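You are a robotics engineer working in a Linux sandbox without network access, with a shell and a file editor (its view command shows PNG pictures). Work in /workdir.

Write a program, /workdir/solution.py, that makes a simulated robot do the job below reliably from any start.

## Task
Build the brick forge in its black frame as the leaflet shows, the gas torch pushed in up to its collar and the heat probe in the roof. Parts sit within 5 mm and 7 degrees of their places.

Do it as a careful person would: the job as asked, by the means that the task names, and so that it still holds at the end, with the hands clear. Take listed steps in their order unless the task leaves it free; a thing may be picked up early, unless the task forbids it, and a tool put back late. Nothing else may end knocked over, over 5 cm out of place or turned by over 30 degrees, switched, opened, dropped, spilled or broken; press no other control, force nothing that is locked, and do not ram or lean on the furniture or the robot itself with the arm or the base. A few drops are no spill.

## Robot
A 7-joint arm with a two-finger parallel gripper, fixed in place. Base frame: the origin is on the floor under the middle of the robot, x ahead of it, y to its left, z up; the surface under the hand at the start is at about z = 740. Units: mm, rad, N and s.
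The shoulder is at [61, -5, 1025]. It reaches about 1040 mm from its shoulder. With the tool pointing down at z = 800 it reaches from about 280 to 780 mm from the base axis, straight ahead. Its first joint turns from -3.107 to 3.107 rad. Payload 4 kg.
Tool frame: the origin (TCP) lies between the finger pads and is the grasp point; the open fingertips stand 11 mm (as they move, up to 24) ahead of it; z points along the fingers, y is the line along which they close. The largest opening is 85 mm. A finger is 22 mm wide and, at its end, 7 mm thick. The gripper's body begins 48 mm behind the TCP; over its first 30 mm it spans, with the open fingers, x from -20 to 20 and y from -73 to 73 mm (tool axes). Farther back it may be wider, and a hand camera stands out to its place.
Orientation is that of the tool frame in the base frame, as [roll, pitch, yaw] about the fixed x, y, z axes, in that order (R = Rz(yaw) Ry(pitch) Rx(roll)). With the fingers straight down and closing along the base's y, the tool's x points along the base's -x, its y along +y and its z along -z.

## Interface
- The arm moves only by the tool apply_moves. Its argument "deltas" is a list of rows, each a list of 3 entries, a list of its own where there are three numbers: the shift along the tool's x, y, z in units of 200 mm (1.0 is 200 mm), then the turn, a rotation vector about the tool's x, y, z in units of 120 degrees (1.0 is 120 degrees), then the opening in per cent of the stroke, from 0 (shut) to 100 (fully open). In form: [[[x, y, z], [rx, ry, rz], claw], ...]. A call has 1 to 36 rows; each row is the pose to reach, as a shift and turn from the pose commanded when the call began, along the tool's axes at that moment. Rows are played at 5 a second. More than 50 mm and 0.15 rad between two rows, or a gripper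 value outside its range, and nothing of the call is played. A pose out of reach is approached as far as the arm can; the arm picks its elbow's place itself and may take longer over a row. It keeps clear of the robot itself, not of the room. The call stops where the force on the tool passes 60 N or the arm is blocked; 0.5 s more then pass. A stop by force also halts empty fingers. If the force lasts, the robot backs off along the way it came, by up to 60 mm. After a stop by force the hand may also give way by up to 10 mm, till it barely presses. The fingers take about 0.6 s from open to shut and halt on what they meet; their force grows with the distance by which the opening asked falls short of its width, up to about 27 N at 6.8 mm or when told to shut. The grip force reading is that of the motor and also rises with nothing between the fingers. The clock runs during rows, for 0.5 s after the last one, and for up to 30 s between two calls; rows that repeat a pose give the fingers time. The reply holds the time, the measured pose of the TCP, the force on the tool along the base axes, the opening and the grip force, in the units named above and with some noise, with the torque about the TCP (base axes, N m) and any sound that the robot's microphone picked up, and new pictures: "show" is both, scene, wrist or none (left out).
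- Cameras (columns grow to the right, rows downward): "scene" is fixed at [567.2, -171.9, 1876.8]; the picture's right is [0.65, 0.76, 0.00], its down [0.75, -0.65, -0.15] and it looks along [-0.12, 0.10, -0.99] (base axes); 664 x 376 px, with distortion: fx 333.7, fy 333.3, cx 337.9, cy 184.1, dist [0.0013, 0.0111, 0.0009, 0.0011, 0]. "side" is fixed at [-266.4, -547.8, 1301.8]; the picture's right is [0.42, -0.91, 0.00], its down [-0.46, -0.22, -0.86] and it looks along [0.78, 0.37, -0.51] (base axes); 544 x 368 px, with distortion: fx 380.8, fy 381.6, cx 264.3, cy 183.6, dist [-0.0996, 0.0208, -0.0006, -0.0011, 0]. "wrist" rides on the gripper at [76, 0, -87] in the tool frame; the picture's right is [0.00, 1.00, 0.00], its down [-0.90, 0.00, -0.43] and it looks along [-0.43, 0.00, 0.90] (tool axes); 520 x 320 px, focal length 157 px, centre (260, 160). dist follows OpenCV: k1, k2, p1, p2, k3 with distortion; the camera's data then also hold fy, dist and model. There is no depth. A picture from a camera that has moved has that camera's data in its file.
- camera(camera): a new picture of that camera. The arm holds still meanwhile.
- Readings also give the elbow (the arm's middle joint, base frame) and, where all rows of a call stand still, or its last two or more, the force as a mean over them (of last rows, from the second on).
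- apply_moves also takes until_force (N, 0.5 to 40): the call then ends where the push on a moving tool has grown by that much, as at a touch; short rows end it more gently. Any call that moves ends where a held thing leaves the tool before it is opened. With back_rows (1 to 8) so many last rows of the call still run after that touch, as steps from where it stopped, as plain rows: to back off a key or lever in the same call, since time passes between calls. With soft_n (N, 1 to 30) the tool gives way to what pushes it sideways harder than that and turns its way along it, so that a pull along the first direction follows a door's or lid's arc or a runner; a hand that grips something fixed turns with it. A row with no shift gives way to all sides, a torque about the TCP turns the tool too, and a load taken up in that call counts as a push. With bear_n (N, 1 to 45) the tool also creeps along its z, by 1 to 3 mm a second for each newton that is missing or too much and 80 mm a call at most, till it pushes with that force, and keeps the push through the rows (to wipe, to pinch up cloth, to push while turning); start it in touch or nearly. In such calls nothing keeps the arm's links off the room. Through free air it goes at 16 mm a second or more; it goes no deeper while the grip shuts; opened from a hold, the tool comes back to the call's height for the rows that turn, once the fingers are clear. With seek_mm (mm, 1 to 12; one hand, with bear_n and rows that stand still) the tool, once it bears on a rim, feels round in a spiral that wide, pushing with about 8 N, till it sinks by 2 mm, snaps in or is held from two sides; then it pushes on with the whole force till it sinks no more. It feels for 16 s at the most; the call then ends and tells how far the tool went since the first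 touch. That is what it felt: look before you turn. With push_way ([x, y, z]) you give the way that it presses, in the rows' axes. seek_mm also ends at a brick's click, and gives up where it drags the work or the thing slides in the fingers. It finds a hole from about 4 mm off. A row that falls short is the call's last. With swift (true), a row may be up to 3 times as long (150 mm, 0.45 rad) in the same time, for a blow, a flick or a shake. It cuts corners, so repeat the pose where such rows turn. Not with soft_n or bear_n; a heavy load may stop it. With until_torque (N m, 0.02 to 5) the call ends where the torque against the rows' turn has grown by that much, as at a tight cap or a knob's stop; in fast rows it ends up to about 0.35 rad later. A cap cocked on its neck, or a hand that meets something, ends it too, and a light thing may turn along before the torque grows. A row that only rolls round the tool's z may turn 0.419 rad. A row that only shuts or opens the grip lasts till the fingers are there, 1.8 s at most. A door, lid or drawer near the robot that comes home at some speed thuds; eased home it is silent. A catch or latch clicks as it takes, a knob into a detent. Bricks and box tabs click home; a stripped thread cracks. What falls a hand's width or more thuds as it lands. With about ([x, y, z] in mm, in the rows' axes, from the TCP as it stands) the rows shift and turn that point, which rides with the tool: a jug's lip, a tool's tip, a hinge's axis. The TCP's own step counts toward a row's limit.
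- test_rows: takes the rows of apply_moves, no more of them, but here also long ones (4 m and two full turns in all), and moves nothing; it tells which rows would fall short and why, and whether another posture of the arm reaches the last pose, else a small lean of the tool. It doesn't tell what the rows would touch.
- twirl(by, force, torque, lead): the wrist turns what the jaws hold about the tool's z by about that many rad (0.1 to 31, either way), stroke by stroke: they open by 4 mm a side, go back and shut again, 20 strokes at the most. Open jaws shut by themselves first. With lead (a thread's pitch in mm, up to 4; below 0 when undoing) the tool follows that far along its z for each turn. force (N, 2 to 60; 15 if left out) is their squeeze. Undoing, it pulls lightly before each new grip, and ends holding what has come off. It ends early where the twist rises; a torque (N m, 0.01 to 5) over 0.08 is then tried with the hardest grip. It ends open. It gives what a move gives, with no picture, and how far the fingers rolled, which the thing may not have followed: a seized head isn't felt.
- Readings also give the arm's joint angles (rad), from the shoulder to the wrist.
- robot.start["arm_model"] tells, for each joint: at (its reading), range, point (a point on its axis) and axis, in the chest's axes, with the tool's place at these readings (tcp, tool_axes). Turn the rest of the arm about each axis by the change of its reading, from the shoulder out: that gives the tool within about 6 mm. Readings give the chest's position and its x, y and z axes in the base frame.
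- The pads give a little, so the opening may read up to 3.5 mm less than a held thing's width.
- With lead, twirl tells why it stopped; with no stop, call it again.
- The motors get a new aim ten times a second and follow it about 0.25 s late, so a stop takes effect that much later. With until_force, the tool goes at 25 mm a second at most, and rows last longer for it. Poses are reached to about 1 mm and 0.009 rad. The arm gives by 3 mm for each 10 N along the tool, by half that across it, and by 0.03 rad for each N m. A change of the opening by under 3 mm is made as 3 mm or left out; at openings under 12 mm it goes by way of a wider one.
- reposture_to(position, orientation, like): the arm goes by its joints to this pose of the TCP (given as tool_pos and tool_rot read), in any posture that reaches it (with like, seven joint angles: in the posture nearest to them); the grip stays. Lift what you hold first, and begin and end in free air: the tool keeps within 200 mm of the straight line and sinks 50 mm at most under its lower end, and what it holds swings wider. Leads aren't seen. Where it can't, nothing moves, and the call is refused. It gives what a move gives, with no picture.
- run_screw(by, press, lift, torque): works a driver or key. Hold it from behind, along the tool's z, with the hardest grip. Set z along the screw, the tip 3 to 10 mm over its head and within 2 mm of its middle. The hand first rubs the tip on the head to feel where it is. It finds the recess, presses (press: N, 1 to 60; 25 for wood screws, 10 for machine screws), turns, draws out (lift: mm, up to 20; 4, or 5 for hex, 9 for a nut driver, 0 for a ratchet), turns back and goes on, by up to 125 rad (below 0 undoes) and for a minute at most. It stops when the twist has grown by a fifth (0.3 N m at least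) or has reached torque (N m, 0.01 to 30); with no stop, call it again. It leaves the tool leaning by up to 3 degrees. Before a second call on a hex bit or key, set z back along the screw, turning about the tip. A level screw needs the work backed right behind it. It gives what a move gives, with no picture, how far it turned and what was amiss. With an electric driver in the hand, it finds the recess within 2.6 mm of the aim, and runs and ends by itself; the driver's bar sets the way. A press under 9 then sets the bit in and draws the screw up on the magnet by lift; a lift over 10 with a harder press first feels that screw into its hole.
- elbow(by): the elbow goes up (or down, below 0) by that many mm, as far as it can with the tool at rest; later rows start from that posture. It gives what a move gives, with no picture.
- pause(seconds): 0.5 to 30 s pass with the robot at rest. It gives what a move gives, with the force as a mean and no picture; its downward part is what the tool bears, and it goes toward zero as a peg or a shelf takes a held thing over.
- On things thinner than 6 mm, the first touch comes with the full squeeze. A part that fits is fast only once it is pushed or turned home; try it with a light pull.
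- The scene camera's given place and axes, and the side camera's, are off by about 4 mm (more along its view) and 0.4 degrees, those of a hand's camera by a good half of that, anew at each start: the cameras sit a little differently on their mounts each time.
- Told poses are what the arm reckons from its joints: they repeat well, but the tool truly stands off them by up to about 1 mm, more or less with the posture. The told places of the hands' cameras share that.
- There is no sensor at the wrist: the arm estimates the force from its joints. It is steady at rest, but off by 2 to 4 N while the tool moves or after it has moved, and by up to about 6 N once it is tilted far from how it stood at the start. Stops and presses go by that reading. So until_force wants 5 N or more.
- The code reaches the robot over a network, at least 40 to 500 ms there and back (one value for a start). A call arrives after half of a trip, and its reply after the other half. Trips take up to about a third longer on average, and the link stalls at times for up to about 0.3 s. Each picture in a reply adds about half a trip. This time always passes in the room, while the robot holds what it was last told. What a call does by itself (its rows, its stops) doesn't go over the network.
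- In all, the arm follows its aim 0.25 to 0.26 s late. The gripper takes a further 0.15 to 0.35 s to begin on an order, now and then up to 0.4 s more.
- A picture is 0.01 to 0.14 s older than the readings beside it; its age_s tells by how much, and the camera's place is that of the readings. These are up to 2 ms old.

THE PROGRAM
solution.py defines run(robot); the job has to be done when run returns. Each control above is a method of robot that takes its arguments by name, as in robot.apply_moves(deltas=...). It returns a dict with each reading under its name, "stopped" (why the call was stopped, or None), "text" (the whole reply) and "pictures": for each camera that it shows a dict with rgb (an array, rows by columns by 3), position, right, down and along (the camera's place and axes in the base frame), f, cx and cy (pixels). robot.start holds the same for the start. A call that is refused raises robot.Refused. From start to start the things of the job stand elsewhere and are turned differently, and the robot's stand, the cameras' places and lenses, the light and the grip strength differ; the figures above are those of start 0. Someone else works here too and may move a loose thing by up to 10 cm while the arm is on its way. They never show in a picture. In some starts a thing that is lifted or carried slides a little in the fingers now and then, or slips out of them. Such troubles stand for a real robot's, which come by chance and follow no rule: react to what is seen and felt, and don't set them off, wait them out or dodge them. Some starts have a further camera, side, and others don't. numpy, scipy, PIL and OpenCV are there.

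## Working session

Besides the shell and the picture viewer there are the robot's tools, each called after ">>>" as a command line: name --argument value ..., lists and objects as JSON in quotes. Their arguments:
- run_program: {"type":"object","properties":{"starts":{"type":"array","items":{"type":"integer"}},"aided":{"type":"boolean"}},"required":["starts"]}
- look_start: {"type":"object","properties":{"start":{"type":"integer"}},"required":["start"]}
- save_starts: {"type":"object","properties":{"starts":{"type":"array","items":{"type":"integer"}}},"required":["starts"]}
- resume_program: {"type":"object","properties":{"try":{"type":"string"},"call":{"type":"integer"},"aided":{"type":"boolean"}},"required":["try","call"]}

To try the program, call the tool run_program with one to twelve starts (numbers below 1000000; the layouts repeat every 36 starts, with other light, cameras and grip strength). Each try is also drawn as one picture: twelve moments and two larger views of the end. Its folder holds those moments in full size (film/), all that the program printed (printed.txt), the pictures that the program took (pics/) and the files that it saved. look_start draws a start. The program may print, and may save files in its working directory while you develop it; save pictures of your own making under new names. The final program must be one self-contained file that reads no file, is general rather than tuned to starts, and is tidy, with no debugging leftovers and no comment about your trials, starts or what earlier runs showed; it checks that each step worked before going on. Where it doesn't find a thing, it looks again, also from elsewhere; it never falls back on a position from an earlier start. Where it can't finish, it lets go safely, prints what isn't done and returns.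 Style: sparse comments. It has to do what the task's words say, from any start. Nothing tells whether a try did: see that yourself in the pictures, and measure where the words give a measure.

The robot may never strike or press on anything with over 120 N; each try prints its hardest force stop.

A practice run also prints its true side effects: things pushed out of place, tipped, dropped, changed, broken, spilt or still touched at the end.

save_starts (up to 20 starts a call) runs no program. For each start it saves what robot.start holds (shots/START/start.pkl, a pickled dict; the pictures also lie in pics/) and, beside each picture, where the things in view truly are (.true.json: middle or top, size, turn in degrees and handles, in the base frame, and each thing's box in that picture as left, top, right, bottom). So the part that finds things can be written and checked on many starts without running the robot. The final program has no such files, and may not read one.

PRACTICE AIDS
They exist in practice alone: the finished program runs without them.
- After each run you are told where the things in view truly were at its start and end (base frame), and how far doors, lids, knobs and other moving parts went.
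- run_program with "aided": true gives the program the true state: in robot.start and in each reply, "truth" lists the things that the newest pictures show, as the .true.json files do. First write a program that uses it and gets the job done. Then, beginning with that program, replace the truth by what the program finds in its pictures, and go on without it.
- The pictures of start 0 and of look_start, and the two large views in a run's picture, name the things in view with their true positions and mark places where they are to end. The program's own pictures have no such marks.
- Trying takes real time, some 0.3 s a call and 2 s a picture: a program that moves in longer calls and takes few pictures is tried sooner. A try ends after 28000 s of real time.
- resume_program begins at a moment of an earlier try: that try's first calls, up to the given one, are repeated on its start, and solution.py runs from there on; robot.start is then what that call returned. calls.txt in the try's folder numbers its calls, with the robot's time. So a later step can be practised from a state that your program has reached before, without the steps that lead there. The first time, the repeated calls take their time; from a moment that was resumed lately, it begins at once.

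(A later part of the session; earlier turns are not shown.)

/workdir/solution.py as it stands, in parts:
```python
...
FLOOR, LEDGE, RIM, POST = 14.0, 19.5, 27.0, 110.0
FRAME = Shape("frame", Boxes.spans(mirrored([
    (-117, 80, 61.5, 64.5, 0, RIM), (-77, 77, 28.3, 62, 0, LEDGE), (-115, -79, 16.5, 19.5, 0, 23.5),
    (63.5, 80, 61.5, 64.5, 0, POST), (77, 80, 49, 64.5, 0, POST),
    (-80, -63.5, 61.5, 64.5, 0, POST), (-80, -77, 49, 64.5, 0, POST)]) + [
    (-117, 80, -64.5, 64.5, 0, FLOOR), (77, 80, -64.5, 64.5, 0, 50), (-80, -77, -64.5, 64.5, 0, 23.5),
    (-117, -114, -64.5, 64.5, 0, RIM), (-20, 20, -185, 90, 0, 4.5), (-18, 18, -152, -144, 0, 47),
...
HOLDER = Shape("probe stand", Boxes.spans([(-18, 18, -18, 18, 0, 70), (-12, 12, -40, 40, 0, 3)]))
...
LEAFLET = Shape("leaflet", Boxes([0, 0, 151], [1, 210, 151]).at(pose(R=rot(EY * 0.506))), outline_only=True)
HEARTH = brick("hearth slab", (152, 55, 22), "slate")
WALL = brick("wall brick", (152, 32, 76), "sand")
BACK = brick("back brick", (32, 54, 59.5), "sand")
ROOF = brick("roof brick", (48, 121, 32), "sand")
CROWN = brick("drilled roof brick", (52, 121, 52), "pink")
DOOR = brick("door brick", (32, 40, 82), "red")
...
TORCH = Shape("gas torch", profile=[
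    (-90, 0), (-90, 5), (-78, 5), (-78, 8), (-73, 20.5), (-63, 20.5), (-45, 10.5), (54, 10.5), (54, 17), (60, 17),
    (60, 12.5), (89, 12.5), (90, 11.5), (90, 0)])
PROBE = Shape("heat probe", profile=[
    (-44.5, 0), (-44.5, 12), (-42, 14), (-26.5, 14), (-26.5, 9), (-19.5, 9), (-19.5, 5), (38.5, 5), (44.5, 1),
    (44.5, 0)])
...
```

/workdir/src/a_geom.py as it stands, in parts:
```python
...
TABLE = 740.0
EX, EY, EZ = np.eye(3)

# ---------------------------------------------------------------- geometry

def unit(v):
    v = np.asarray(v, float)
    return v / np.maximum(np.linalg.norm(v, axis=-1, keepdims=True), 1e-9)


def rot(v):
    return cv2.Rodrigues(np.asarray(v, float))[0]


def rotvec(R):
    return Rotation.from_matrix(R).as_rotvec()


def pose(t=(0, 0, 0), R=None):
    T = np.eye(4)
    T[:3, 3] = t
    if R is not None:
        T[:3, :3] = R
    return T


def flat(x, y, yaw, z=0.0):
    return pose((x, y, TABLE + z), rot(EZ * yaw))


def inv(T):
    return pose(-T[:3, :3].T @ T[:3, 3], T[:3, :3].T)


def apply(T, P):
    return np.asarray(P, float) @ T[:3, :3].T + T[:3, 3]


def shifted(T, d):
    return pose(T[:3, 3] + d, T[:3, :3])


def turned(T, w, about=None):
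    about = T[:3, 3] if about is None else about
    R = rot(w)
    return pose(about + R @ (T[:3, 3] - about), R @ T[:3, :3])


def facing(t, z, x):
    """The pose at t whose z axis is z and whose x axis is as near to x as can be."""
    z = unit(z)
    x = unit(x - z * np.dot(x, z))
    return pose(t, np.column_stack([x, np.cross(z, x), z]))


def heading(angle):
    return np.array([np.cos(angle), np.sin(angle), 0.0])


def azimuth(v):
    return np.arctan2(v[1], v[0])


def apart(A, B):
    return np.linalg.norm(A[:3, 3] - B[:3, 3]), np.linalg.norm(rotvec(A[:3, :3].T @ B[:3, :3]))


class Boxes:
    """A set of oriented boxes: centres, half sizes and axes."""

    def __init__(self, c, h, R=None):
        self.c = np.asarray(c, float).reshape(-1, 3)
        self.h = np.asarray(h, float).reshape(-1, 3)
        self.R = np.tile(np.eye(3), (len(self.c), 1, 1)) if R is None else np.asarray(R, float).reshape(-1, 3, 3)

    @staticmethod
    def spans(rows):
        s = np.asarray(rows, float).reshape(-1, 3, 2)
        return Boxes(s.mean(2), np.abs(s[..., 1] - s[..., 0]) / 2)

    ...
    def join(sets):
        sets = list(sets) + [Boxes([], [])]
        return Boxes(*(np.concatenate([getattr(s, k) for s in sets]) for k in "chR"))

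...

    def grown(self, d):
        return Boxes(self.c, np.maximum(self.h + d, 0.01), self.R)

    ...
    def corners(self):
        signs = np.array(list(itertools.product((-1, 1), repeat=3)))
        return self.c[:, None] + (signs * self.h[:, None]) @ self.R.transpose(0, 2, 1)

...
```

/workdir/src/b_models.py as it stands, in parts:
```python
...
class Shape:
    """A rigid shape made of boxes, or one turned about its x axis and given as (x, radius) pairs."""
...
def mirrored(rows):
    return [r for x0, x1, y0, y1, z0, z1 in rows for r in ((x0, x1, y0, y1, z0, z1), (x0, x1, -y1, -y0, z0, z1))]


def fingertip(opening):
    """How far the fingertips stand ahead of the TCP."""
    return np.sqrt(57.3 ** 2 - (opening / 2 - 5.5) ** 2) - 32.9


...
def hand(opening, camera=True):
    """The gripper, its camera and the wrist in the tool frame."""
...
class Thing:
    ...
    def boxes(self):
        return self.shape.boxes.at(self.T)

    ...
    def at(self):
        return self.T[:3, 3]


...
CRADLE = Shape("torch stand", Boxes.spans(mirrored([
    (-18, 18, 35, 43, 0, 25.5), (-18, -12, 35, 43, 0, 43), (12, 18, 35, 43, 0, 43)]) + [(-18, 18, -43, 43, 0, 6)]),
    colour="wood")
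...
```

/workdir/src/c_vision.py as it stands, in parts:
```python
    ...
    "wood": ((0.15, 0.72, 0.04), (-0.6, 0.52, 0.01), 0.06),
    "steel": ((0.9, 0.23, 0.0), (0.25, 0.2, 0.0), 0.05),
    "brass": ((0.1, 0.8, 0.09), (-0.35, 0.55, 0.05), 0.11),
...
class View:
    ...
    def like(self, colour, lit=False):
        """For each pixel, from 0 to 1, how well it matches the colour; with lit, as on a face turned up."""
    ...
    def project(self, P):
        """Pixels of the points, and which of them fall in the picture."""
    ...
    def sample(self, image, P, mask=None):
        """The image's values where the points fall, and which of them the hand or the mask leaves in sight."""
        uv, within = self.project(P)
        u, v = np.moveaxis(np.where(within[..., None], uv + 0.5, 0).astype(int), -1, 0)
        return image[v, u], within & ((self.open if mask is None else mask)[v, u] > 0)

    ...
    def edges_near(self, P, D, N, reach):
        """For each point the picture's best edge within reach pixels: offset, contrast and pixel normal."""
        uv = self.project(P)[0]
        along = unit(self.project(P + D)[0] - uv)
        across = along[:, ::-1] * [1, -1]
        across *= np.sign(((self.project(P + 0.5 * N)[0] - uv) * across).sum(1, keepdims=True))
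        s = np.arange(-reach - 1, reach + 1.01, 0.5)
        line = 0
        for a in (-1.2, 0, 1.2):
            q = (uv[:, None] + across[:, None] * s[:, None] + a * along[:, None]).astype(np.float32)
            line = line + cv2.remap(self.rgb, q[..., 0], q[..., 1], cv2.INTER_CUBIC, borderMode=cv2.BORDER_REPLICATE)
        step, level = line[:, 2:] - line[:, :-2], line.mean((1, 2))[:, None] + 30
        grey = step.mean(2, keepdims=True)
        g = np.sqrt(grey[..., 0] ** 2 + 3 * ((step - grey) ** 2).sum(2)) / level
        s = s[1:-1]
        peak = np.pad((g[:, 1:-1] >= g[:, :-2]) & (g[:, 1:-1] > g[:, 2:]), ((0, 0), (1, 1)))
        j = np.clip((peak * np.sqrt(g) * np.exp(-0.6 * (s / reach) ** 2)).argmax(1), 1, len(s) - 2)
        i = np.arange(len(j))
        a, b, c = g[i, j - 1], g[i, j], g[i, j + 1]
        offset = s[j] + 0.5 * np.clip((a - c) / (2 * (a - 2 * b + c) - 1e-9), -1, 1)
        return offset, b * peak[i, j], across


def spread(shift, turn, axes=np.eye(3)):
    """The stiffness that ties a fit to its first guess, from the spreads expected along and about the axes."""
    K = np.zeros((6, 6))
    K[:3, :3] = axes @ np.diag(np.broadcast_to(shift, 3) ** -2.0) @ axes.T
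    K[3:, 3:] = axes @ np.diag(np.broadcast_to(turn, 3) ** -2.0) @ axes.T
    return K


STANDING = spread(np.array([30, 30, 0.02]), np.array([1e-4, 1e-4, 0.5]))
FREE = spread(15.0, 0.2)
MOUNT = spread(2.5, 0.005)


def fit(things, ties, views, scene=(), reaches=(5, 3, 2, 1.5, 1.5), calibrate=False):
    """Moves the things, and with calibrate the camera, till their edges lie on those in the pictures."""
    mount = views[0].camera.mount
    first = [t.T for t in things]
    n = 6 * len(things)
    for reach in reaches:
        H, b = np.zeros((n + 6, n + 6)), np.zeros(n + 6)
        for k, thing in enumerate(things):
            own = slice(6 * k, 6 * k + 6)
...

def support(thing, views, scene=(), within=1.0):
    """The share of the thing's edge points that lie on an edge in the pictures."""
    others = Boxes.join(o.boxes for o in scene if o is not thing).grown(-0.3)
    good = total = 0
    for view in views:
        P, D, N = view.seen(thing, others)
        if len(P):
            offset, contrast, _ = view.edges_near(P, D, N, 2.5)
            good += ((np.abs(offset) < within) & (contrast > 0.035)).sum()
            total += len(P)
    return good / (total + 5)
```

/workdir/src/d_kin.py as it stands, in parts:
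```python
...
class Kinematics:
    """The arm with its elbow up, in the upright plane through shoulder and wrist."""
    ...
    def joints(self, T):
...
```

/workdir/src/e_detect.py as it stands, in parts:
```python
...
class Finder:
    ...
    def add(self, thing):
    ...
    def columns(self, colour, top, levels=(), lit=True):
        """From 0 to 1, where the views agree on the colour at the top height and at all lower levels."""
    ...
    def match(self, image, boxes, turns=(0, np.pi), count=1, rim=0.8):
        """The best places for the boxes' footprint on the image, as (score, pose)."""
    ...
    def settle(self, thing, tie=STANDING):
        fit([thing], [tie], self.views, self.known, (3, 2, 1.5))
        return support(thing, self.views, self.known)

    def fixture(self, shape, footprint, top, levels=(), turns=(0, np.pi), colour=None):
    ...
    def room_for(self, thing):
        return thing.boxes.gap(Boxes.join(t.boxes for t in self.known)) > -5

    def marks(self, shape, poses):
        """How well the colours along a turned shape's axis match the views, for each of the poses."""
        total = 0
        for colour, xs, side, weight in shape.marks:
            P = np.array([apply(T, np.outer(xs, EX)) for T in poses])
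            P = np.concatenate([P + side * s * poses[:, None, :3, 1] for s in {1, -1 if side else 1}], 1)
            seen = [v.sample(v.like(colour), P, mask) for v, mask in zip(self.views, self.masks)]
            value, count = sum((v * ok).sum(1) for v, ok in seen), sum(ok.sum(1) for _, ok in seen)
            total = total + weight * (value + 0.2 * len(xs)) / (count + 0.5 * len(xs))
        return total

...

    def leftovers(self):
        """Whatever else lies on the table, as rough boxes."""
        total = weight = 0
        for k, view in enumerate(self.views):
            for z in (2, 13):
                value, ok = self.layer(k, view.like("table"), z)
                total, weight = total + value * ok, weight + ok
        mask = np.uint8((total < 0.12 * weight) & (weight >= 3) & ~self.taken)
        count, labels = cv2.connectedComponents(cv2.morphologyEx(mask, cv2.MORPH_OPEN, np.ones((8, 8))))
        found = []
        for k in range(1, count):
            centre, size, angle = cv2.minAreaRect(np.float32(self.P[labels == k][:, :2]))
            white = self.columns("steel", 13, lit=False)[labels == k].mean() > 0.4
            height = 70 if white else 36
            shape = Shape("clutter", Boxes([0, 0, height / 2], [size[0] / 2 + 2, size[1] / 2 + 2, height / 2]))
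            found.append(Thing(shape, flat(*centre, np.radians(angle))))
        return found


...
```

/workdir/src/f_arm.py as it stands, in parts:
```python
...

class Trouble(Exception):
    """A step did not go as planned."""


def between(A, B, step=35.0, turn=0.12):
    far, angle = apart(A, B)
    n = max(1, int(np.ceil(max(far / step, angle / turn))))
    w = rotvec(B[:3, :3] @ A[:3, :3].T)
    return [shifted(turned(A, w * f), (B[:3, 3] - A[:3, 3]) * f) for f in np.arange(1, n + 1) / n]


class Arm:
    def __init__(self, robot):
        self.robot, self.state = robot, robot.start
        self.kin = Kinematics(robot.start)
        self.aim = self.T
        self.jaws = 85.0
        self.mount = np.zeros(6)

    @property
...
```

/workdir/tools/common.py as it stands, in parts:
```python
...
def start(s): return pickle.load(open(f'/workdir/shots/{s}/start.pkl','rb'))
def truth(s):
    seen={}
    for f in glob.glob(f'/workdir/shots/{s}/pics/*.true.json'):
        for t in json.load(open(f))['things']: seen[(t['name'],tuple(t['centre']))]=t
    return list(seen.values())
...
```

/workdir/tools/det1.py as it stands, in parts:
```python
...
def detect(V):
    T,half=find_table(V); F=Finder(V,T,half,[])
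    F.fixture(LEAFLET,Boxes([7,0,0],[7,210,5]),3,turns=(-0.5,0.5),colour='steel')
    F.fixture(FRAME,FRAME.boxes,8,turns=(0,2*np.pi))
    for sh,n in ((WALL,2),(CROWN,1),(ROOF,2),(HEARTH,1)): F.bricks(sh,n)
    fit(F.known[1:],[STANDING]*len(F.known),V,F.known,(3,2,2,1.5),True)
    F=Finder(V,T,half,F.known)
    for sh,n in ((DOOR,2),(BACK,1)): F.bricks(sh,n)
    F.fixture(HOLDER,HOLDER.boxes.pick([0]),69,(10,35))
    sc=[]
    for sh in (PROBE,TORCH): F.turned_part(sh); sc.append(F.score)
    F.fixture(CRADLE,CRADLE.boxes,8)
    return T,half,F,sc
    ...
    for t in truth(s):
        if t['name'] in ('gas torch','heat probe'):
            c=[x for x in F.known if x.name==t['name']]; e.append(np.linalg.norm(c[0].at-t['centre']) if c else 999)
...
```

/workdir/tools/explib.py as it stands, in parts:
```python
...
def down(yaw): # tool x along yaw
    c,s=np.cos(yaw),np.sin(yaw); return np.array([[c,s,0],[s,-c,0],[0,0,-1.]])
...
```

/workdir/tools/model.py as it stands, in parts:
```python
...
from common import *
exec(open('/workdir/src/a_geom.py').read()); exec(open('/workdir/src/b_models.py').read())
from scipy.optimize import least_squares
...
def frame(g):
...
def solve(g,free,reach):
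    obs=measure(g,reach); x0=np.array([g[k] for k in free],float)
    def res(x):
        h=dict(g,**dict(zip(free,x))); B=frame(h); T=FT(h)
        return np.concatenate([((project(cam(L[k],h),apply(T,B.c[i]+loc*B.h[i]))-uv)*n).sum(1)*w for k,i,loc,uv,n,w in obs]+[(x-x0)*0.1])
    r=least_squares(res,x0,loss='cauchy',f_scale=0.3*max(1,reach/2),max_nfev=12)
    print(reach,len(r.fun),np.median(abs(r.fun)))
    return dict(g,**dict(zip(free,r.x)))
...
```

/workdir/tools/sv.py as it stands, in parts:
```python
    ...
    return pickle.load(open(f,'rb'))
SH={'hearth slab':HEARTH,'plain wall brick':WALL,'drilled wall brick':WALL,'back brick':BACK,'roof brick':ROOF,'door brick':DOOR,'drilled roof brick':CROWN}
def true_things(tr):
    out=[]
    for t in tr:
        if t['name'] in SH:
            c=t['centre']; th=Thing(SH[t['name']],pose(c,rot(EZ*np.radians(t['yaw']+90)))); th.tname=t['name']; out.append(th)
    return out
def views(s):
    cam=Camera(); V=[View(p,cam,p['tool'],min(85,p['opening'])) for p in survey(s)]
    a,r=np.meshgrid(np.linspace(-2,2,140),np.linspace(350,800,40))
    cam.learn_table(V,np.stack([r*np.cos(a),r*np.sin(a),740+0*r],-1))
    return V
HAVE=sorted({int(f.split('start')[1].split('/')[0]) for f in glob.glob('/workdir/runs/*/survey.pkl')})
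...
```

View /tmp/a.png

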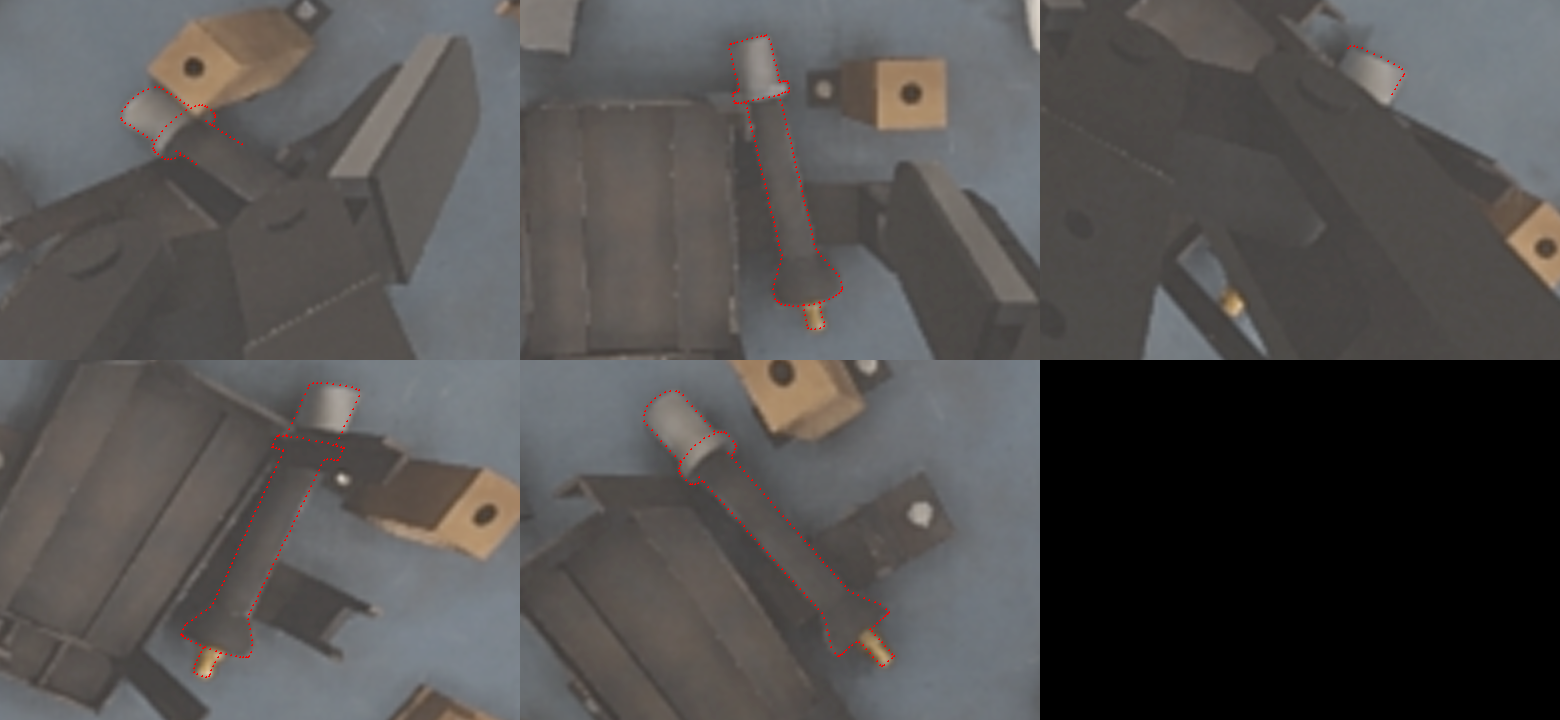

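```bash
cd /workdir/tools; sed -i 's/"steel": ((0.9, 0.23, 0.0), (0.25, 0.2, 0.0), 0.05)/"steel": ((0.9, 0.23, 0.0), (0.17, 0.22, 0.0), 0.05)/' ../src/c_vision.py
python3 - <<'E'
s=open('/workdir/src/e_detect.py').read()
a=s.index('    def marks(self'); b=s.index('    def leftovers')
s=s[:a]+'''    def marks(self, shape, centres, ways):
        """How well the colours along a turned shape match the views, for each of its centres and ways."""
        total = 0
        for colour, xs, side, weight in shape.marks:
            P = centres[:, None] + ways[:, None] * np.array(xs)[:, None]
            if side:
                beside = side * unit(np.cross(EZ, ways))[:, None]
                P = np.concatenate([P + beside, P - beside], 1)
            seen = [v.sample(v.like(colour), P, mask) for v, mask in zip(self.views, self.masks)]
            value, count = sum((v * ok).sum(1) for v, ok in seen), sum(ok.sum(1) for _, ok in seen)
            total = total + weight * (value + 0.2 * len(xs)) / (count + 0.5 * len(xs))
        return total

    def turned_part(self, shape):
        """The torch or the probe, in any attitude: first its bright end, then the way it points."""
        colour, xs = shape.marks[0][:2]
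        disc = Boxes([0, 0, 0], [11, 11, 9])
        inner = cv2.erode(np.ones(self.taken.shape, np.uint8), np.ones((21, 21)), borderValue=0)
        ends = [(score, T[:3, 3] + z * EZ) for z in (13, 20, 28, 36, 45, 56, 70, 85)
                for score, T in self.match(self.columns(colour, z, lit=False) * inner, disc, (0, 0.1), 4, 1.6)]
        ways = np.array([heading(a) * np.cos(b) + EZ * np.sin(b) for a in np.arange(0, 6.28, 0.07)
                         for b in (*np.arange(-0.6, 0.61, 0.1), -1.0, -1.5)])
        x, r = shape.profile.T
        tries = []
        for _, p in sorted(ends, key=lambda e: -e[0])[:16]:
            centres = p - ways * np.mean(xs)
            above = (centres[:, 2:] + ways[:, 2:] * x - np.sqrt(1 - ways[:, 2:] ** 2) * r).min(1) > TABLE - 7
            if above.any():
                scores = self.marks(shape, centres[above], ways[above])
                way = ways[above][scores.argmax()]
                T = facing(p - way * np.mean(xs), np.cross(way, np.cross(EZ, way)), way)
                tries.append((scores.max(), Thing(shape, T)))
        tries = [(score + self.settle(thing, spread(5.0, 0.1)), thing)
                 for score, thing in sorted(tries, key=lambda t: -t[0])[:3] if score > 0.45]
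        score, thing = max(tries, key=lambda t: t[0], default=(0, None))
        self.score = score
        return [self.add(thing)] if score > 1.15 else []

    def cradle(self, torch):
        """The torch's stand; a torch that lies level and high beside the frame hides it."""
        if torch and abs(torch.at[2] - TABLE - 36) < 7 and abs(torch.T[2, 0]) < 0.1:
            thing = Thing(CRADLE, flat(*apply(torch.T, 2 * EX)[:2], azimuth(torch.T[:3, 0]) + np.pi / 2))
            if self.room_for(thing):
                return self.add(thing)
        return self.fixture(CRADLE, CRADLE.boxes, 8)

'''+s[b:]
open('/workdir/src/e_detect.py','w').write(s)
s=open('/workdir/src/b_models.py').read()
s=s.replace("(-18, 18, 35, 43, 0, 25.5), (-18, -12, 35, 43, 0, 43), (12, 18, 35, 43, 0, 43)]) + [(-18, 18, -43, 43, 0, 6)]","(-17, 17, 36, 44, 0, 25), (-17, -12, 36, 44, 0, 44), (12, 17, 36, 44, 0, 44)]) + [(-17, 17, -44, 44, 0, 6)]")
open('/workdir/src/b_models.py','w').write(s)
E
sed -i 's/    F.fixture(CRADLE,CRADLE.boxes,8)/    F.cradle(next((k for k in F.known if k.shape is TORCH),None))/' det1.py; python3 det1.py
```

```text
0 [1 1 1 1 1 1 0 1 1 2 2] [1.7  1.82] [0.14, 0.01] [0.03, 0.6] (151, -38, 0) (-10, -129, 0) (-118, -297, 0) 1 6.8
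1 [1 0 1 1 1 0 1 0 1 6 2] [1.83 1.4 ] [0.72, 0.98] [0.03, 0.3] (108, -33, -1) (-21, -136, 0) (-130, -304, -178) 1 6.9
2 [0 1 1 1 1 1 1 1 1 1 2] [1.88 1.69] [0.53, 1.23] [0.03, 0.12] (118, -32, 1) (-14, -134, 0) (-124, -302, -180) 1 7.3
3 [1 2 1 2 1 1 1 1 1 1 2] [1.78 1.76] [0.64, 0.32] [0.04, 1.01] (132, -26, 0) (-24, -132, 0) (-133, -300, 0) 1 7.5
4 [0 1 1 1 1 1 1 1 1 1 2] [1.78 1.79] [0.61, 0.97] [0.05, 1.72] (128, 52, -4) (-21, -136, 0) (-131, -303, 0) 2 7.1
10 [1 0 1 1 1 1 1 1 0 1 2] [1.82 1.73] [0.61, 1.61] [0.04, 1.52] (124, -74, 3) (-21, -135, 0) (-131, -303, 0) 2 7.1
12 [3 3 2 2 2 2 2 3 4 7 2] [1.82 1.39] [0.34, 0.3] [0.04, 1.58] (132, -25, -3) (-17, -138, 0) (-128, -304, 0) 2 7.2
13 [1 1 1 1 0 1 1 1 1 1 1] [1.86 1.79] [0.59, 1.52] [0.02, 0.45] (136, -44, 2) (-25, -129, 0) (-136, -296, -1) 2 7.1
14 [2 3 2 2 2 2 1 2 2 4 2] [1.77 1.68] [0.55, 1.58] [0.04, 0.31] (136, 38, -1) (-20, -132, 0) (-130, -299, 0) 1 7.3
19 [1 1 2 1 1 1 1 2 1 1 2] [1.86 1.78] [0.0, 0.0] [0.05, 0.03] (138, 2, -1) (-24, -137, 0) (-134, -303, 0) 1 6.7
22 [1 0 0 1 1 0 1 1 1 1 2] [1.84 1.82] [0.18, 0.06] [0.05, 1.2] (86, -11, 2) (-21, -132, 0) (-132, -300, 0) 1 6.9
24 [0 0 1 2 1 1 1 1 1 1 1] [1.8  1.69] [0.55, 2.01] [0.05, 0.58] (130, 40, 2) (-22, -138, 0) (-132, -305, 0) 1 6.7
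29 [1 2 2 2 2 1 1 2 2 8 2] [1.89 1.61] [0.62, 0.52] [0.03, 0.1] (139, -7, -1) (-20, -142, 0) 2 6.5
31 [3 2 5 2 4 3 2 4 3 2 5] [1.7  1.69] [0.41, 0.47] [0.05, 1.26] (136, 83, 1) (-21, -132, 0) (-130, -300, 0) 1 6.6
34 [0 1 1 0 0 0 1 1 1 3 5] [1.74 1.76] [0.52, 1.18] [0.04, 0.94] (136, 3, 0) (-21, -135, 0) (-131, -303, 0) 1 6.5
```

```bash
cd /workdir; python3 - <<'E'
s=open('/workdir/src/c_vision.py').read()
a=s.index('def fit('); b=s.index('def support(')
s=s[:a]+'''def fit(groups, ties, views, scene=(), reaches=(5, 3, 2, 1.5, 1.5), calibrate=False):
    """Moves things or rigid lists of them, and with calibrate the camera, till their edges lie on those seen."""
    groups = [g if isinstance(g, list) else [g] for g in groups]
    everything = list(dict.fromkeys(itertools.chain(scene, *groups)))
    first = [g[0].T for g in groups]
    mount, n = views[0].camera.mount, 6 * len(groups)
    for reach in reaches:
        H, b = np.zeros((n + 6, n + 6)), np.zeros(n + 6)
        for k, group in enumerate(groups):
            own = slice(6 * k, 6 * k + 6)
            index = np.r_[own, n:n + 6]
            for thing in group:
                others = Boxes.join(o.boxes for o in everything if o is not thing).grown(-0.3)
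                for view in views:
                    J, w, offset = view.misfit(thing, others, group[0].at, reach)
                    H[np.ix_(index, index)] += (J.T * w) @ J
                    b[index] += (J.T * w) @ offset
            H[own, own] += ties[k]
            b[own] -= ties[k] @ np.r_[group[0].at - first[k][:3, 3], rotvec(group[0].T[:3, :3] @ first[k][:3, :3].T)]
        if calibrate:
            H[n:, n:] += MOUNT
            b[n:] -= MOUNT @ mount
            x = np.linalg.solve(H, b)
            mount += x[n:]
        else:
            x = np.linalg.solve(H[:n, :n], b[:n])
        for group, d in zip(groups, x.reshape(-1, 6)):
            about = group[0].at
            for thing in group:
                thing.T = shifted(turned(thing.T, d[3:], about), d[:3])


'''+s[b:]
s=s.replace('''        return offset, b * peak[i, j], across

''','''        return offset, b * peak[i, j], across

    def misfit(self, thing, others, about, reach):
        """The edge points' offsets in pixels, their weights, and how they change with the thing and the camera."""
        P, D, N = self.seen(thing, others)
        if len(P) < 4:
            return np.zeros((0, 12)), np.zeros(0), np.zeros(0)
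        offset, contrast, across = self.edges_near(P, D, N, reach)
        uv = self.project(P)[0]
        g = np.column_stack([((self.project(P + 0.1 * e)[0] - uv) * across).sum(1) * 10 for e in np.eye(3)])
        eye, R = self.T[:3, 3], self.T[:3, :3]
        J = np.hstack([g, np.cross(P - about, g), -g @ R, -np.cross(P - eye, g) @ R])
        return J, np.clip(contrast / 0.08 - 0.25, 0, 1) / (1 + (offset / (0.3 * reach)) ** 2), offset

''')
open('/workdir/src/c_vision.py','w').write(s)

s=open('/workdir/src/d_kin.py').read()
s+='''
    def within(self, T):
        """The pose, drawn toward the shoulder as far as the arm's length demands."""
        w = T[:3, 3] - self.tool * T[:3, 2] - self.shoulder
        allowed = np.sqrt(max(((self.upper + self.fore) * 0.989) ** 2 - w[2] ** 2, 0))
        return shifted(T, -heading(azimuth(w)) * max(0, np.hypot(w[0], w[1]) - allowed))

    def sweep(self, A, B):
        """Rows from A to B along which the joints turn evenly."""
        qa, qb = self.joints(A), self.joints(B)
        if qa is None or qb is None or (apart(A, B)[0] < 90 and apart(A, B)[1] < 0.4):
            return between(A, B)
        shares = np.linspace(0, 1, 41)
        fine = [self.pose(qa + (qb - qa) * f) for f in shares]
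        s = np.cumsum([0] + [max(np.divide(apart(a, b), (44, 0.13))) for a, b in zip(fine, fine[1:])])
        n = int(np.ceil(s[-1]))
        return [self.pose(qa + (qb - qa) * f) for f in np.interp(np.arange(1, n + 1) / n * s[-1], s, shares)]
'''
open('/workdir/src/d_kin.py','w').write(s)

s=open('/workdir/src/f_arm.py').read()
a=s.index('def between'); b=s.index('class Arm')
between=s[a:b]; s=s[:a]+s[b:]
a=s.index('class Trouble'); b=s.index('class Arm')
trouble=s[a:b]; s=s[:a]+s[b:]
open('/workdir/src/f_arm.py','w').write(s)
g=open('/workdir/src/a_geom.py').read()
g=g.replace("class Boxes:",between+'''def through(A, poses, step=35.0):
    return [T for a, b in zip([A, *poses], poses) for T in between(a, b, step)]


class Boxes:''').replace("\n\n# ---------------------------------------------------------------- geometry","\n\n"+trouble+"# ---------------------------------------------------------------- geometry")
g=g.replace('''    def grown(self, d):''','''    def along(self, poses):
        return Boxes.join(self.at(T) for T in poses)

    def grown(self, d):''')
open('/workdir/src/a_geom.py','w').write(g)
E
cat > src/g_plan.py <<'E'


# ---------------------------------------------------------------- planning

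class Step:
    """A part's place in the frame's axes, and the offsets by which it gets there, from above all else on."""

    def __init__(self, name, shape, place, entry, R=None, drilled=False):
        self.name, self.shape, self.T, self.drilled = name, shape, pose(place, R), drilled
        self.entry = np.array(entry, float)

    def goals(self, frame):
        if self.shape is PROBE:
            turns = [EX * a for a in np.arange(16) * np.pi / 8]
        else:
            turns = [0 * EX] + ([] if self.shape is TORCH else list(np.pi * np.eye(3)))
        return [frame.T @ self.T @ pose(R=rot(w)) for w in turns]

    def way(self, frame, T):
        return [shifted(T, frame.T[:3, :3] @ d) for d in self.entry]


def wall_step(name, side):
    """In beside the posts' flanges, back to the plate, out to the posts, down."""
    entry = [(-3, -15, 104), (-3, -15, 24), (0.8, -15, 23), (0.8, 1.2, 23), (0.5, 1.0, 0)]
    return Step(name, WALL, (0, 44.5 * side, LEDGE + 38), np.multiply(entry, (1, side, 1)), drilled=side < 0)


def roof_step(name, end):
    entry = [(-4, 0, 46), (-4, 0, 6), (1, 0, 5), (1, 0, 0)]
    return Step(name, ROOF, (52 * end, 0, EAVES + 16), np.multiply(entry, (end, 1, 1)))


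def door_step(name, side):
    return Step(name, DOOR, (-97, 40.5 * side, FLOOR + 41), [(-9, 0, 110), (-5, 0, 26), (0.3, 0, 20), (0.3, 0, 0)])


EAVES = LEDGE + 76
STEPS = [
    Step("hearth slab", HEARTH, (0, 0, FLOOR + 11), [(-4, 0, 110), (-4, 0, 20), (0.6, 0, 16), (0.6, 0, 0)]),
    wall_step("plain wall", 1), wall_step("drilled wall", -1),
    Step("back brick", BACK, (60, 0, FLOOR + 22 + 29.75), [(-5, 0, 88), (-5, 0, 6), (0.5, 0, 5), (0.5, 0, 0)]),
    roof_step("back roof brick", 1), roof_step("front roof brick", -1),
    Step("drilled roof brick", CROWN, (0, 0, EAVES + 26), [(0, 0, 56), (0, 0, 36), (0, 0, 0)]),
    Step("gas torch", TORCH, (0, -121, 58), [(0, -35, 65), (0, -35, 14), (0, -35, 0.5), (0, 0, 0.5)], rot(EZ * np.pi / 2)),
    Step("heat probe", PROBE, (0, 0, EAVES + 52 - 19.5), [(0, 0, 84), (0, 0, 68), (0, 0, 0)], rot(EY * np.pi / 2)),
    door_step("left door", 1), door_step("right door", -1)]
PARTS = {shape: sum(s.shape is shape for s in STEPS) for shape in (WALL, CROWN, ROOF, HEARTH, DOOR, BACK, PROBE, TORCH)}
OVERHEAD = 96.0
RELEASE = 10.0


def levelled(T):
    """The same pose of a turned shape, rolled so that its y axis lies level."""
    y = np.cross(EZ, T[:3, 0]) if abs(T[2, 0]) < 0.98 else T[:3, 1]
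    return facing(T[:3, 3], np.cross(T[:3, 0], y), T[:3, 0])


def holds(thing):
    """Where the pads may take the thing: point, closing axis, top, how far the tips pass the point, width, cost."""
    if thing.shape is TORCH:
        spots = [(x, 21, abs(x - 26) / 40) for x in (30, 36, 24, 10, -8, -28)] + [(76, 25, 2.5)]
        return [(EX * x, EY, EZ, d, w, c + (13 - d) / 16) for x, w, c in spots for d in (13, 9, 5)]
    if thing.shape is PROBE:
        return [(EX * x, EY, EZ, d, w, c + (9 - d) / 8) for x, w, c in ((-35.5, 28, 0), (-4, 10, 2.5))
                for d in (9, 6, 4)]
    h, axes, found = thing.shape.boxes.h[0], np.eye(3), []
    k = np.abs(thing.T[2, :3]).argmax()
    top = axes[k] * np.sign(thing.T[2, k])
    for j in (j for j in range(3) if j != k and h[j] < 39):
        i = 3 - j - k
        for shift, depth in itertools.product((0, -5, 5, -14, 14, -26, 26, -42, 42), (28, 20, 14, 10)):
            if abs(shift) < h[i] - 10 and depth < 2 * h[k]:
                cost = abs(shift) / 18 + (shift / 30) ** 2 + 12 / depth + (depth < 12) + (h[j] > h[i]) * 0.1
                found.append((axes[i] * shift + top * (h[k] - depth / 2), axes[j], top, depth / 2, 2 * h[j], cost))
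    return found


class Grip:
    """G is the tool in the thing's axes, T the tool at the pick. A leaning pick tips the thing into line with it."""

    def __init__(self, G, T, width, cost):
        self.G, self.T, self.width, self.cost = G, T, width, cost
        self.opening = self.approach = self.lift = None


class World:
    def __init__(self, kin, table, half):
        self.kin, self.table, self.half = kin, table, half
        self.frame, self.fixed, self.loose, self.placed = None, [], [], {}
        x, y = half + 20
        self.top = Boxes.spans([(-x, x, -y, y, -50, 0)]).at(table)
        self.room = Boxes.join([
            Boxes.spans(mirrored([(-x, x, y, y + 50, 0, 900)]) + [(x, x + 50, -y, y, 0, 900)]).at(table),
            Boxes.spans([(-65, 65, -65, 65, 0, 360)]).at(flat(*kin.shoulder[:2], 0))])

    @property
    def forge(self):
        return [self.frame, *self.placed.values()]

    @property
    def things(self):
        return self.forge + self.fixed + self.loose

    def solid(self, *without):
        return Boxes.join([self.room] + [t.boxes for t in self.things if t not in without])

    def reachable(self, poses):
        return all(self.kin.ease(T) > 0 for T in poses)

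    def grips(self, thing):
        """All grips within reach, the best first."""
        is_round = thing.shape.profile is not None
        if is_round:
            thing.T = levelled(thing.T)
        tilts = (0, 0.2, -0.2, 0.35, -0.35, 0.5, -0.5, 0.65, -0.65, 0.8, -0.8, 0.92, -0.92)
        leans = (0, 0.2, -0.2, 0.4, -0.4, 0.6, -0.6) if is_round else (0, 0.08, 0.15, 0.22, 0.3, 0.38, 0.46)
        if is_round and abs(thing.T[2, 0]) > 0.7:
            leans = np.arange(-5, 7) * np.pi / 6
        outward, found = heading(azimuth(thing.at - self.kin.shoulder)), []
        for p, axis, top, beyond, width, cost in holds(thing):
            along, about = np.cross(axis, top), apply(thing.T, p)
            hinge = thing.T[:3, :3] @ along
            hinge = hinge * (1 if is_round or np.cross(hinge, -EZ) @ outward > 0 else -1)
            for tilt, flip in itertools.product(tilts, (1, -1)):
                z = along * np.sin(tilt) - top * np.cos(tilt)
                G = facing(p + z * (beyond - fingertip(width)), z, np.cross(flip * axis, z))
                for lean in leans:
                    T = turned(thing.T @ G, hinge * lean, about)
                    ease = self.kin.ease(T) if T[2, 2] < -0.55 else -1
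                    if ease > 0:
                        extra = 0 if is_round else 8 * lean + (lean > 0)
                        found.append(Grip(G, T, width, cost + extra + 3 * (1 + T[2, 2]) + 2 * max(0, 0.3 - ease)))
                    if ease > 0.15 and not is_round:
                        break
        return sorted(found, key=lambda g: g.cost)

    def rise(self, T, way, body):
        """Poses that lead from T along the way till the body is above all loose things."""
        far = max(45, (TABLE + OVERHEAD + 4 - body.at(T).corners()[..., 2].min()) / way[2])
        return [self.kin.within(shifted(T, way * s)) for s in np.linspace(0, far, int(far / 14) + 2)[1:]]

    def pick(self, thing, grip, solid):
        """Finds the grip its opening and its ways in and out. Gives the cost of their tightness, or None."""
        shut = hand(round(grip.width))
        own = thing.shape.boxes.at(inv(grip.G))
        if shut.at(grip.T).gap(self.top) < 1.5 or shut.grown(-0.6).gap(own) < -0.5 * (thing.shape.profile is not None):
            return None
        if shut.at(grip.T).gap(solid) < 3:
            return None
        options = []
        for spare in (26, 18, 12, 8):
            opening = min(85, round(grip.width + spare))
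            body = hand(opening)
            if body.at(grip.T).gap(self.top) < 1.5:
                continue
            for way in (-grip.T[:3, 2], EZ):
                path = self.rise(grip.T, way, body)
                swept = Boxes.join([body.along([grip.T, *path]), shut.at(grip.T)])
                gap = min(swept.gap(solid), 1.5 * body.along([grip.T, *path]).gap(thing.boxes))
                if gap > 2.5 and self.reachable(path[-1:]):
                    options.append((4 / gap - 0.001 * spare, opening, path))
                if gap > 8 or grip.T[2, 2] < -0.999:
                    break
            if options and options[-1][0] < 0.4:
                break
        if not options:
            return None
        cost, grip.opening, grip.approach = min(options, key=lambda o: o[0])
        for way in (EZ, -grip.T[:3, 2]):
            grip.lift = self.rise(grip.T, way, Boxes.join([shut, own]))
            if self.reachable(grip.lift[-1:]) and shut.along(grip.lift).gap(solid) > 2 \
                    and own.along(grip.lift).gap(solid) > min(0.5, thing.boxes.gap(solid) - 1):
                return cost
        return None

    def put(self, way, width, solid):
        """The cost of the hand's taking this way in and its way out again, or None."""
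        end = way[-1]
        if end[2, 2] > -0.55 or not self.reachable([end, way[0]]):
            return None
        body = hand(min(85, round(width + RELEASE)))
        swept = Boxes.join([hand(round(width)).along(through(way[0], way, 15)), body.at(end)])
        gap = min(swept.gap(solid), swept.gap(self.top))
        if gap < 1.5:
            return None
        for out in (-end[:3, 2], EZ):
            path = self.rise(end, out, body)
            if body.along(path).gap(solid) > 1.5 and self.reachable(path[-1:]):
                return 3 / gap + 3 * (1 + end[2, 2]) + 2 * max(0, 0.3 - self.kin.ease(end)), path
        return None

    def seating(self, step, G, width, solid):
        """The best of the step's goals for a thing held by G, as (cost, goal, way out), or None."""
        options = []
        for goal in step.goals(self.frame):
            result = self.put(step.way(self.frame, goal @ G), width, solid)
            if result:
                options.append((result[0], goal, result[1]))
        return min(options, key=lambda o: o[0], default=None)

    def best_grip(self, thing, price, solid, near=None):
        """The grip that costs least along with the price of what follows it; None where there is none."""
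        best, least, prices = None, np.inf, {}
        for grip in self.grips(thing):
            if grip.cost > least - 0.5:
                break
            cost = self.pick(thing, grip, solid)
            if cost is None:
                continue
            if id(grip.G) not in prices:
                prices[id(grip.G)] = price(grip)
            if prices[id(grip.G)]:
                cost += grip.cost + prices[id(grip.G)][0]
                if near is not None:
                    cost += 0.4 * min(1.0, apart(near, grip.T)[1] * 5)
                if cost < least:
                    best, least = grip, cost
        return best

    def grip_for(self, thing, step, near=None, without=()):
        solid = self.solid(thing, *without)
        return self.best_grip(thing, lambda g: self.seating(step, g.G, g.width, solid), solid, near)
E
cat > tools/pl1.py <<'E'
from sv import *
import time
NAMES={s.name:s for s in (FRAME,HOLDER,CRADLE,LEAFLET,HEARTH,WALL,BACK,ROOF,CROWN,DOOR,TORCH,PROBE)}
def world(s):
    T,half,L,_,_=pickle.load(open(f'/tmp/det{s}.pkl','rb'))
    W=World(Kinematics(start(s)),T,half); tr=true_things(truth(s))
    for n,P,h in L:
        t=Thing(NAMES.get(n) or Shape(n,Boxes([0,0,h[2]],h)),P)
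        if t.shape is FRAME: W.frame=t
        elif t.shape in PARTS:
            W.loose.append(t); t.drilled=t.shape is WALL and min(tr,key=lambda g:apart(g.T,P)[0]).tname[0]=='d'
        else: W.fixed.append(t)
    return W
if __name__=='__main__':
  for s in [int(a) for a in sys.argv[1:]] or HAVE:
    W=world(s); out=[]
    for step in STEPS:
        t0=time.time(); t=[t for t in W.loose if t.shape is step.shape and t.drilled==step.drilled][0]
        g=W.grip_for(t,step)
        out.append(f'{g.cost:.1f}/{np.degrees(np.arccos(-g.T[2,2])):.0f}/{time.time()-t0:.0f}s' if g else f'NONE/{time.time()-t0:.0f}s')
        W.loose.remove(t); t.T=step.goals(W.frame)[0]; W.placed[step]=t
    print(s,*out,flush=True)
E
cd tools; python3 det1.py >/dev/null; timeout 500 python3 pl1.py 0 1 3 13
```

```text
0 0.9/0/1s 0.4/0/1s 0.4/0/0s 0.6/0/1s 0.6/0/0s 0.5/11/0s 0.9/0/1s 0.1/8/2s NONE/1s 1.0/11/1s 0.9/11/2s
1 0.9/0/1s 0.4/0/0s 3.0/22/0s 0.7/11/1s 0.6/0/1s 0.8/20/1s 0.9/0/1s NONE/15s NONE/2s 1.0/11/2s 0.9/11/2s
3 0.9/0/1s 4.9/24/0s 0.8/20/0s 1.8/37/4s 0.6/0/1s 0.4/0/1s 0.9/0/1s NONE/11s NONE/0s 3.5/5/3s 0.9/11/1s
13 0.9/0/1s 0.5/11/0s 0.4/0/1s 0.4/0/1s 0.6/0/0s 0.4/0/1s 0.9/0/1s NONE/2s NONE/1s 1.4/0/3s 1.8/0/3s
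```

```bash
cd /workdir/tools; cat > pl2.py <<'E'
from pl1 import *
s,k=int(sys.argv[1]),int(sys.argv[2]); W=world(s)
for step in STEPS[:k+1]:
    t=[t for t in W.loose if t.shape is step.shape and t.drilled==step.drilled][0]
    if step is not STEPS[k]: W.loose.remove(t); t.T=step.goals(W.frame)[0]; W.placed[step]=t
solid=W.solid(t); G=W.grips(t); print(len(G), t.T.round(2))
n=0
for g in G[:int(sys.argv[3])]:
    shut=hand(round(g.width)); own=t.shape.boxes.at(inv(g.G))
    p=W.pick(t,g,solid); se=W.seating(step,g.G,g.width,solid)
    if (p is not None or se) and n<25 or g is G[0]: n+=1; print(round(g.cost,2),g.G[:3,3].round(),g.G[:3,2].round(2),g.G[:3,0].round(2),g.T[:3,2].round(2),'pick',p and round(p,2),'seat',se and round(se[0],2),np.round([shut.at(g.T).gap(W.top),shut.grown(-.6).gap(own),shut.at(g.T).gap(solid)],1))
E
python3 pl2.py 0 8 300; python3 pl2.py 1 7 300
```

```text
551 [[-6.3000e-01  7.7000e-01 -8.0000e-02  6.6287e+02]
 [-7.6000e-01 -6.4000e-01 -9.0000e-02 -2.3588e+02]
 [-1.2000e-01  0.0000e+00  9.9000e-01  7.5177e+02]
 [ 0.0000e+00  0.0000e+00  0.0000e+00  1.0000e+00]]
0.01 [-38.  -0.  14.] [ 0.2   0.   -0.98] [-0.98  0.   -0.2 ] [-0.05 -0.06 -1.  ] pick None seat None [ 6.3  0.  -8.4]
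0.45 [-44.  -0.  12.] [ 0.61  0.   -0.8 ] [-0.8   0.   -0.61] [-0.2  -0.49 -0.85] pick None seat 2.85 [-1.1  0.   4.8]
0.45 [-44.  -0.  12.] [ 0.61  0.   -0.8 ] [0.8  0.   0.61] [-0.2  -0.49 -0.85] pick None seat 2.85 [-1.1  0.  -4.9]
0.59 [-44.  -0.  12.] [ 0.61  0.   -0.8 ] [-0.8   0.   -0.61] [-0.09 -0.59 -0.8 ] pick None seat 2.85 [-4.4  0.   4.8]
0.73 [-44.  -0.  12.] [ 0.61  0.   -0.8 ] [0.8  0.   0.61] [-0.09 -0.59 -0.8 ] pick None seat 2.85 [ -4.4   0.  -15. ]
0.82 [-44.  -0.  12.] [ 0.61  0.   -0.8 ] [-0.8   0.   -0.61] [ 0.01 -0.69 -0.73] pick None seat 2.85 [-6.8  0.   5.5]
0.83 [-46.  -0.  10.] [ 0.72  0.   -0.7 ] [-0.7   0.   -0.72] [-0.2  -0.66 -0.72] pick None seat 2.44 [-5.   0.   4.9]
0.83 [-46.  -0.  14.] [ 0.61  0.   -0.8 ] [-0.8   0.   -0.61] [-0.2  -0.49 -0.85] pick None seat 2.01 [1.4 0.  4.8]
0.83 [-46.  -0.  14.] [ 0.61  0.   -0.8 ] [0.8  0.   0.61] [-0.2  -0.49 -0.85] pick None seat 2.01 [ 1.4  0.  -2. ]
0.9 [-46.  -0.  10.] [ 0.72  0.   -0.7 ] [0.7  0.   0.72] [-0.2  -0.66 -0.72] pick None seat 2.44 [-5.   0.  -3.3]
0.97 [-46.  -0.  14.] [ 0.61  0.   -0.8 ] [-0.8   0.   -0.61] [-0.09 -0.59 -0.8 ] pick None seat 2.01 [-2.   0.   4.8]
1.02 [-46.  -0.  10.] [ 0.72  0.   -0.7 ] [-0.7   0.   -0.72] [-0.29 -0.57 -0.77] pick None seat 2.44 [-1.7  0.   4.8]
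1.02 [-46.  -0.  10.] [ 0.72  0.   -0.7 ] [0.7  0.   0.72] [-0.29 -0.57 -0.77] pick None seat 2.44 [-1.7  0.   4.8]
1.02 [-46.  -0.  10.] [ 0.72  0.   -0.7 ] [-0.7   0.   -0.72] [-0.11 -0.74 -0.66] pick None seat 2.44 [-7.4  0.   5.7]
1.08 [-47.  -0.  16.] [ 0.61  0.   -0.8 ] [-0.8   0.   -0.61] [-0.2  -0.49 -0.85] pick None seat 1.81 [3.1 0.  4.8]
1.08 [-47.  -0.  16.] [ 0.61  0.   -0.8 ] [0.8  0.   0.61] [-0.2  -0.49 -0.85] pick None seat 1.81 [ 3.1  0.  -0. ]
1.1 [-46.  -0.  14.] [ 0.61  0.   -0.8 ] [0.8  0.   0.61] [-0.09 -0.59 -0.8 ] pick None seat 2.01 [ -2.    0.  -12.2]
1.2 [-46.  -0.  14.] [ 0.61  0.   -0.8 ] [-0.8   0.   -0.61] [ 0.01 -0.69 -0.73] pick None seat 2.01 [-4.7  0.   5.5]
1.2 [-48.  -0.  12.] [ 0.72  0.   -0.7 ] [-0.7   0.   -0.72] [-0.2  -0.66 -0.72] pick None seat 1.59 [-2.8  0.   4.9]
1.22 [-47.  -0.   9.] [ 0.8   0.   -0.61] [-0.61  0.   -0.8 ] [-0.2  -0.78 -0.59] pick None seat 1.99 [-7.6  0.   5.7]
1.22 [-47.  -0.  16.] [ 0.61  0.   -0.8 ] [-0.8   0.   -0.61] [-0.09 -0.59 -0.8 ] pick None seat 1.81 [-0.4  0.   4.8]
1.27 [-48.  -0.  12.] [ 0.72  0.   -0.7 ] [0.7  0.   0.72] [-0.2  -0.66 -0.72] pick None seat 1.59 [-2.8  0.  -0.5]
1.28 [-47.  -0.   9.] [ 0.8   0.   -0.61] [-0.61  0.   -0.8 ] [-0.28 -0.71 -0.65] pick None seat 1.99 [-5.2  0.   4.8]
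1.28 [-47.  -0.   9.] [ 0.8   0.   -0.61] [ 0.61 -0.    0.8 ] [-0.28 -0.71 -0.65] pick None seat 1.99 [-5.2  0.   4.8]
1.35 [-47.  -0.  16.] [ 0.61  0.   -0.8 ] [0.8  0.   0.61] [-0.09 -0.59 -0.8 ] pick None seat 1.81 [ -0.4   0.  -10.3]
3101 [[-3.0000e-02 -1.0000e+00 -0.0000e+00  4.9687e+02]
 [ 1.0000e+00 -3.0000e-02  2.0000e-02 -1.6512e+02]
 [-2.0000e-02 -0.0000e+00  1.0000e+00  7.8164e+02]
 [ 0.0000e+00  0.0000e+00  0.0000e+00  1.0000e+00]]
0.05 [24.  0. 11.] [ 0.  0. -1.] [-1.  0.  0.] [ 0.   -0.02 -1.  ] pick None seat None [25.   0.2  2.9]
0.15 [28.  0. 11.] [ 0.2   0.   -0.98] [-0.98  0.   -0.2 ] [-0.    0.18 -0.98] pick None seat 0.58 [25.   0.2 -5.1]
0.15 [28.  0. 11.] [ 0.2   0.   -0.98] [0.98 0.   0.2 ] [-0.    0.18 -0.98] pick None seat 0.58 [25.   0.2 -5.1]
0.21 [28.  0. 11.] [ 0.2   0.   -0.98] [-0.98  0.   -0.2 ] [-0.2   0.17 -0.96] pick None seat 0.58 [23.   0.2 -5.2]
0.21 [28.  0. 11.] [ 0.2   0.   -0.98] [-0.98  0.   -0.2 ] [ 0.19  0.18 -0.96] pick None seat 0.58 [23.   0.2 -5.2]
0.21 [28.  0. 11.] [ 0.2   0.   -0.98] [0.98 0.   0.2 ] [-0.2   0.17 -0.96] pick None seat 0.58 [23.   0.2 -5.2]
0.21 [28.  0. 11.] [ 0.2   0.   -0.98] [0.98 0.   0.2 ] [ 0.19  0.18 -0.96] pick None seat 0.58 [23.   0.2 -5.2]
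0.26 [26.  0. 11.] [ 0.34  0.   -0.94] [-0.94  0.   -0.34] [-0.01  0.32 -0.95] pick None seat 0.87 [25.   0.2 -6. ]
0.26 [26.  0. 11.] [ 0.34  0.   -0.94] [0.94 0.   0.34] [-0.01  0.32 -0.95] pick None seat 0.87 [25.   0.2 -6. ]
0.3 [34.  0. 11.] [ 0.2   0.   -0.98] [-0.98  0.   -0.2 ] [-0.    0.18 -0.98] pick None seat 1.07 [25.   0.2 -6. ]
0.3 [34.  0. 11.] [ 0.2   0.   -0.98] [0.98 0.   0.2 ] [-0.    0.18 -0.98] pick None seat 1.07 [25.   0.2 -6. ]
0.32 [26.  0. 11.] [ 0.34  0.   -0.94] [-0.94  0.   -0.34] [-0.2   0.32 -0.93] pick None seat 0.87 [21.9  0.2 -6.7]
0.32 [26.  0. 11.] [ 0.34  0.   -0.94] [-0.94  0.   -0.34] [ 0.18  0.33 -0.93] pick None seat 0.87 [21.9  0.2 -6.7]
0.32 [26.  0. 11.] [ 0.34  0.   -0.94] [0.94 0.   0.34] [-0.2   0.32 -0.93] pick None seat 0.87 [21.9  0.2 -6.7]
0.36 [34.  0. 11.] [ 0.2   0.   -0.98] [-0.98  0.   -0.2 ] [-0.2   0.17 -0.96] pick None seat 1.07 [22.8  0.2 -6.9]
0.36 [34.  0. 11.] [ 0.2   0.   -0.98] [-0.98  0.   -0.2 ] [ 0.19  0.18 -0.96] pick None seat 1.07 [22.8  0.2 -6.9]
0.36 [34.  0. 11.] [ 0.2   0.   -0.98] [0.98 0.   0.2 ] [-0.2   0.17 -0.96] pick None seat 1.07 [22.8  0.2 -6.9]
0.36 [34.  0. 11.] [ 0.2   0.   -0.98] [0.98 0.   0.2 ] [ 0.19  0.18 -0.96] pick None seat 1.07 [22.8  0.2 -6.9]
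0.38 [28.  0. 11.] [ 0.2   0.   -0.98] [-0.98  0.   -0.2 ] [-0.39  0.17 -0.91] pick None seat 0.58 [20.4  0.2 -5.3]
0.38 [28.  0. 11.] [ 0.2   0.   -0.98] [0.98 0.   0.2 ] [-0.39  0.17 -0.91] pick None seat 0.58 [20.4  0.2 -5.3]
0.4 [27.  0. 15.] [ 0.2   0.   -0.98] [-0.98  0.   -0.2 ] [-0.    0.18 -0.98] pick None seat 0.58 [25.   0.2 -4.4]
0.4 [27.  0. 15.] [ 0.2   0.   -0.98] [0.98 0.   0.2 ] [-0.    0.18 -0.98] pick None seat 0.58 [25.   0.2 -4.4]
0.4 [10.  0. 11.] [ 0.  0. -1.] [-1.  0.  0.] [ 0.   -0.02 -1.  ] pick 0.25 seat None [25.   0.2 14.4]
0.4 [10.  0. 11.] [ 0.  0. -1.] [ 1. -0.  0.] [ 0.   -0.02 -1.  ] pick 0.25 seat None [25.   0.2 14.4]
0.4 [26.  0. 11.] [ 0.34  0.   -0.94] [0.94 0.   0.34] [ 0.18  0.33 -0.93] pick None seat 0.87 [21.9  0.2 -6.7]
```

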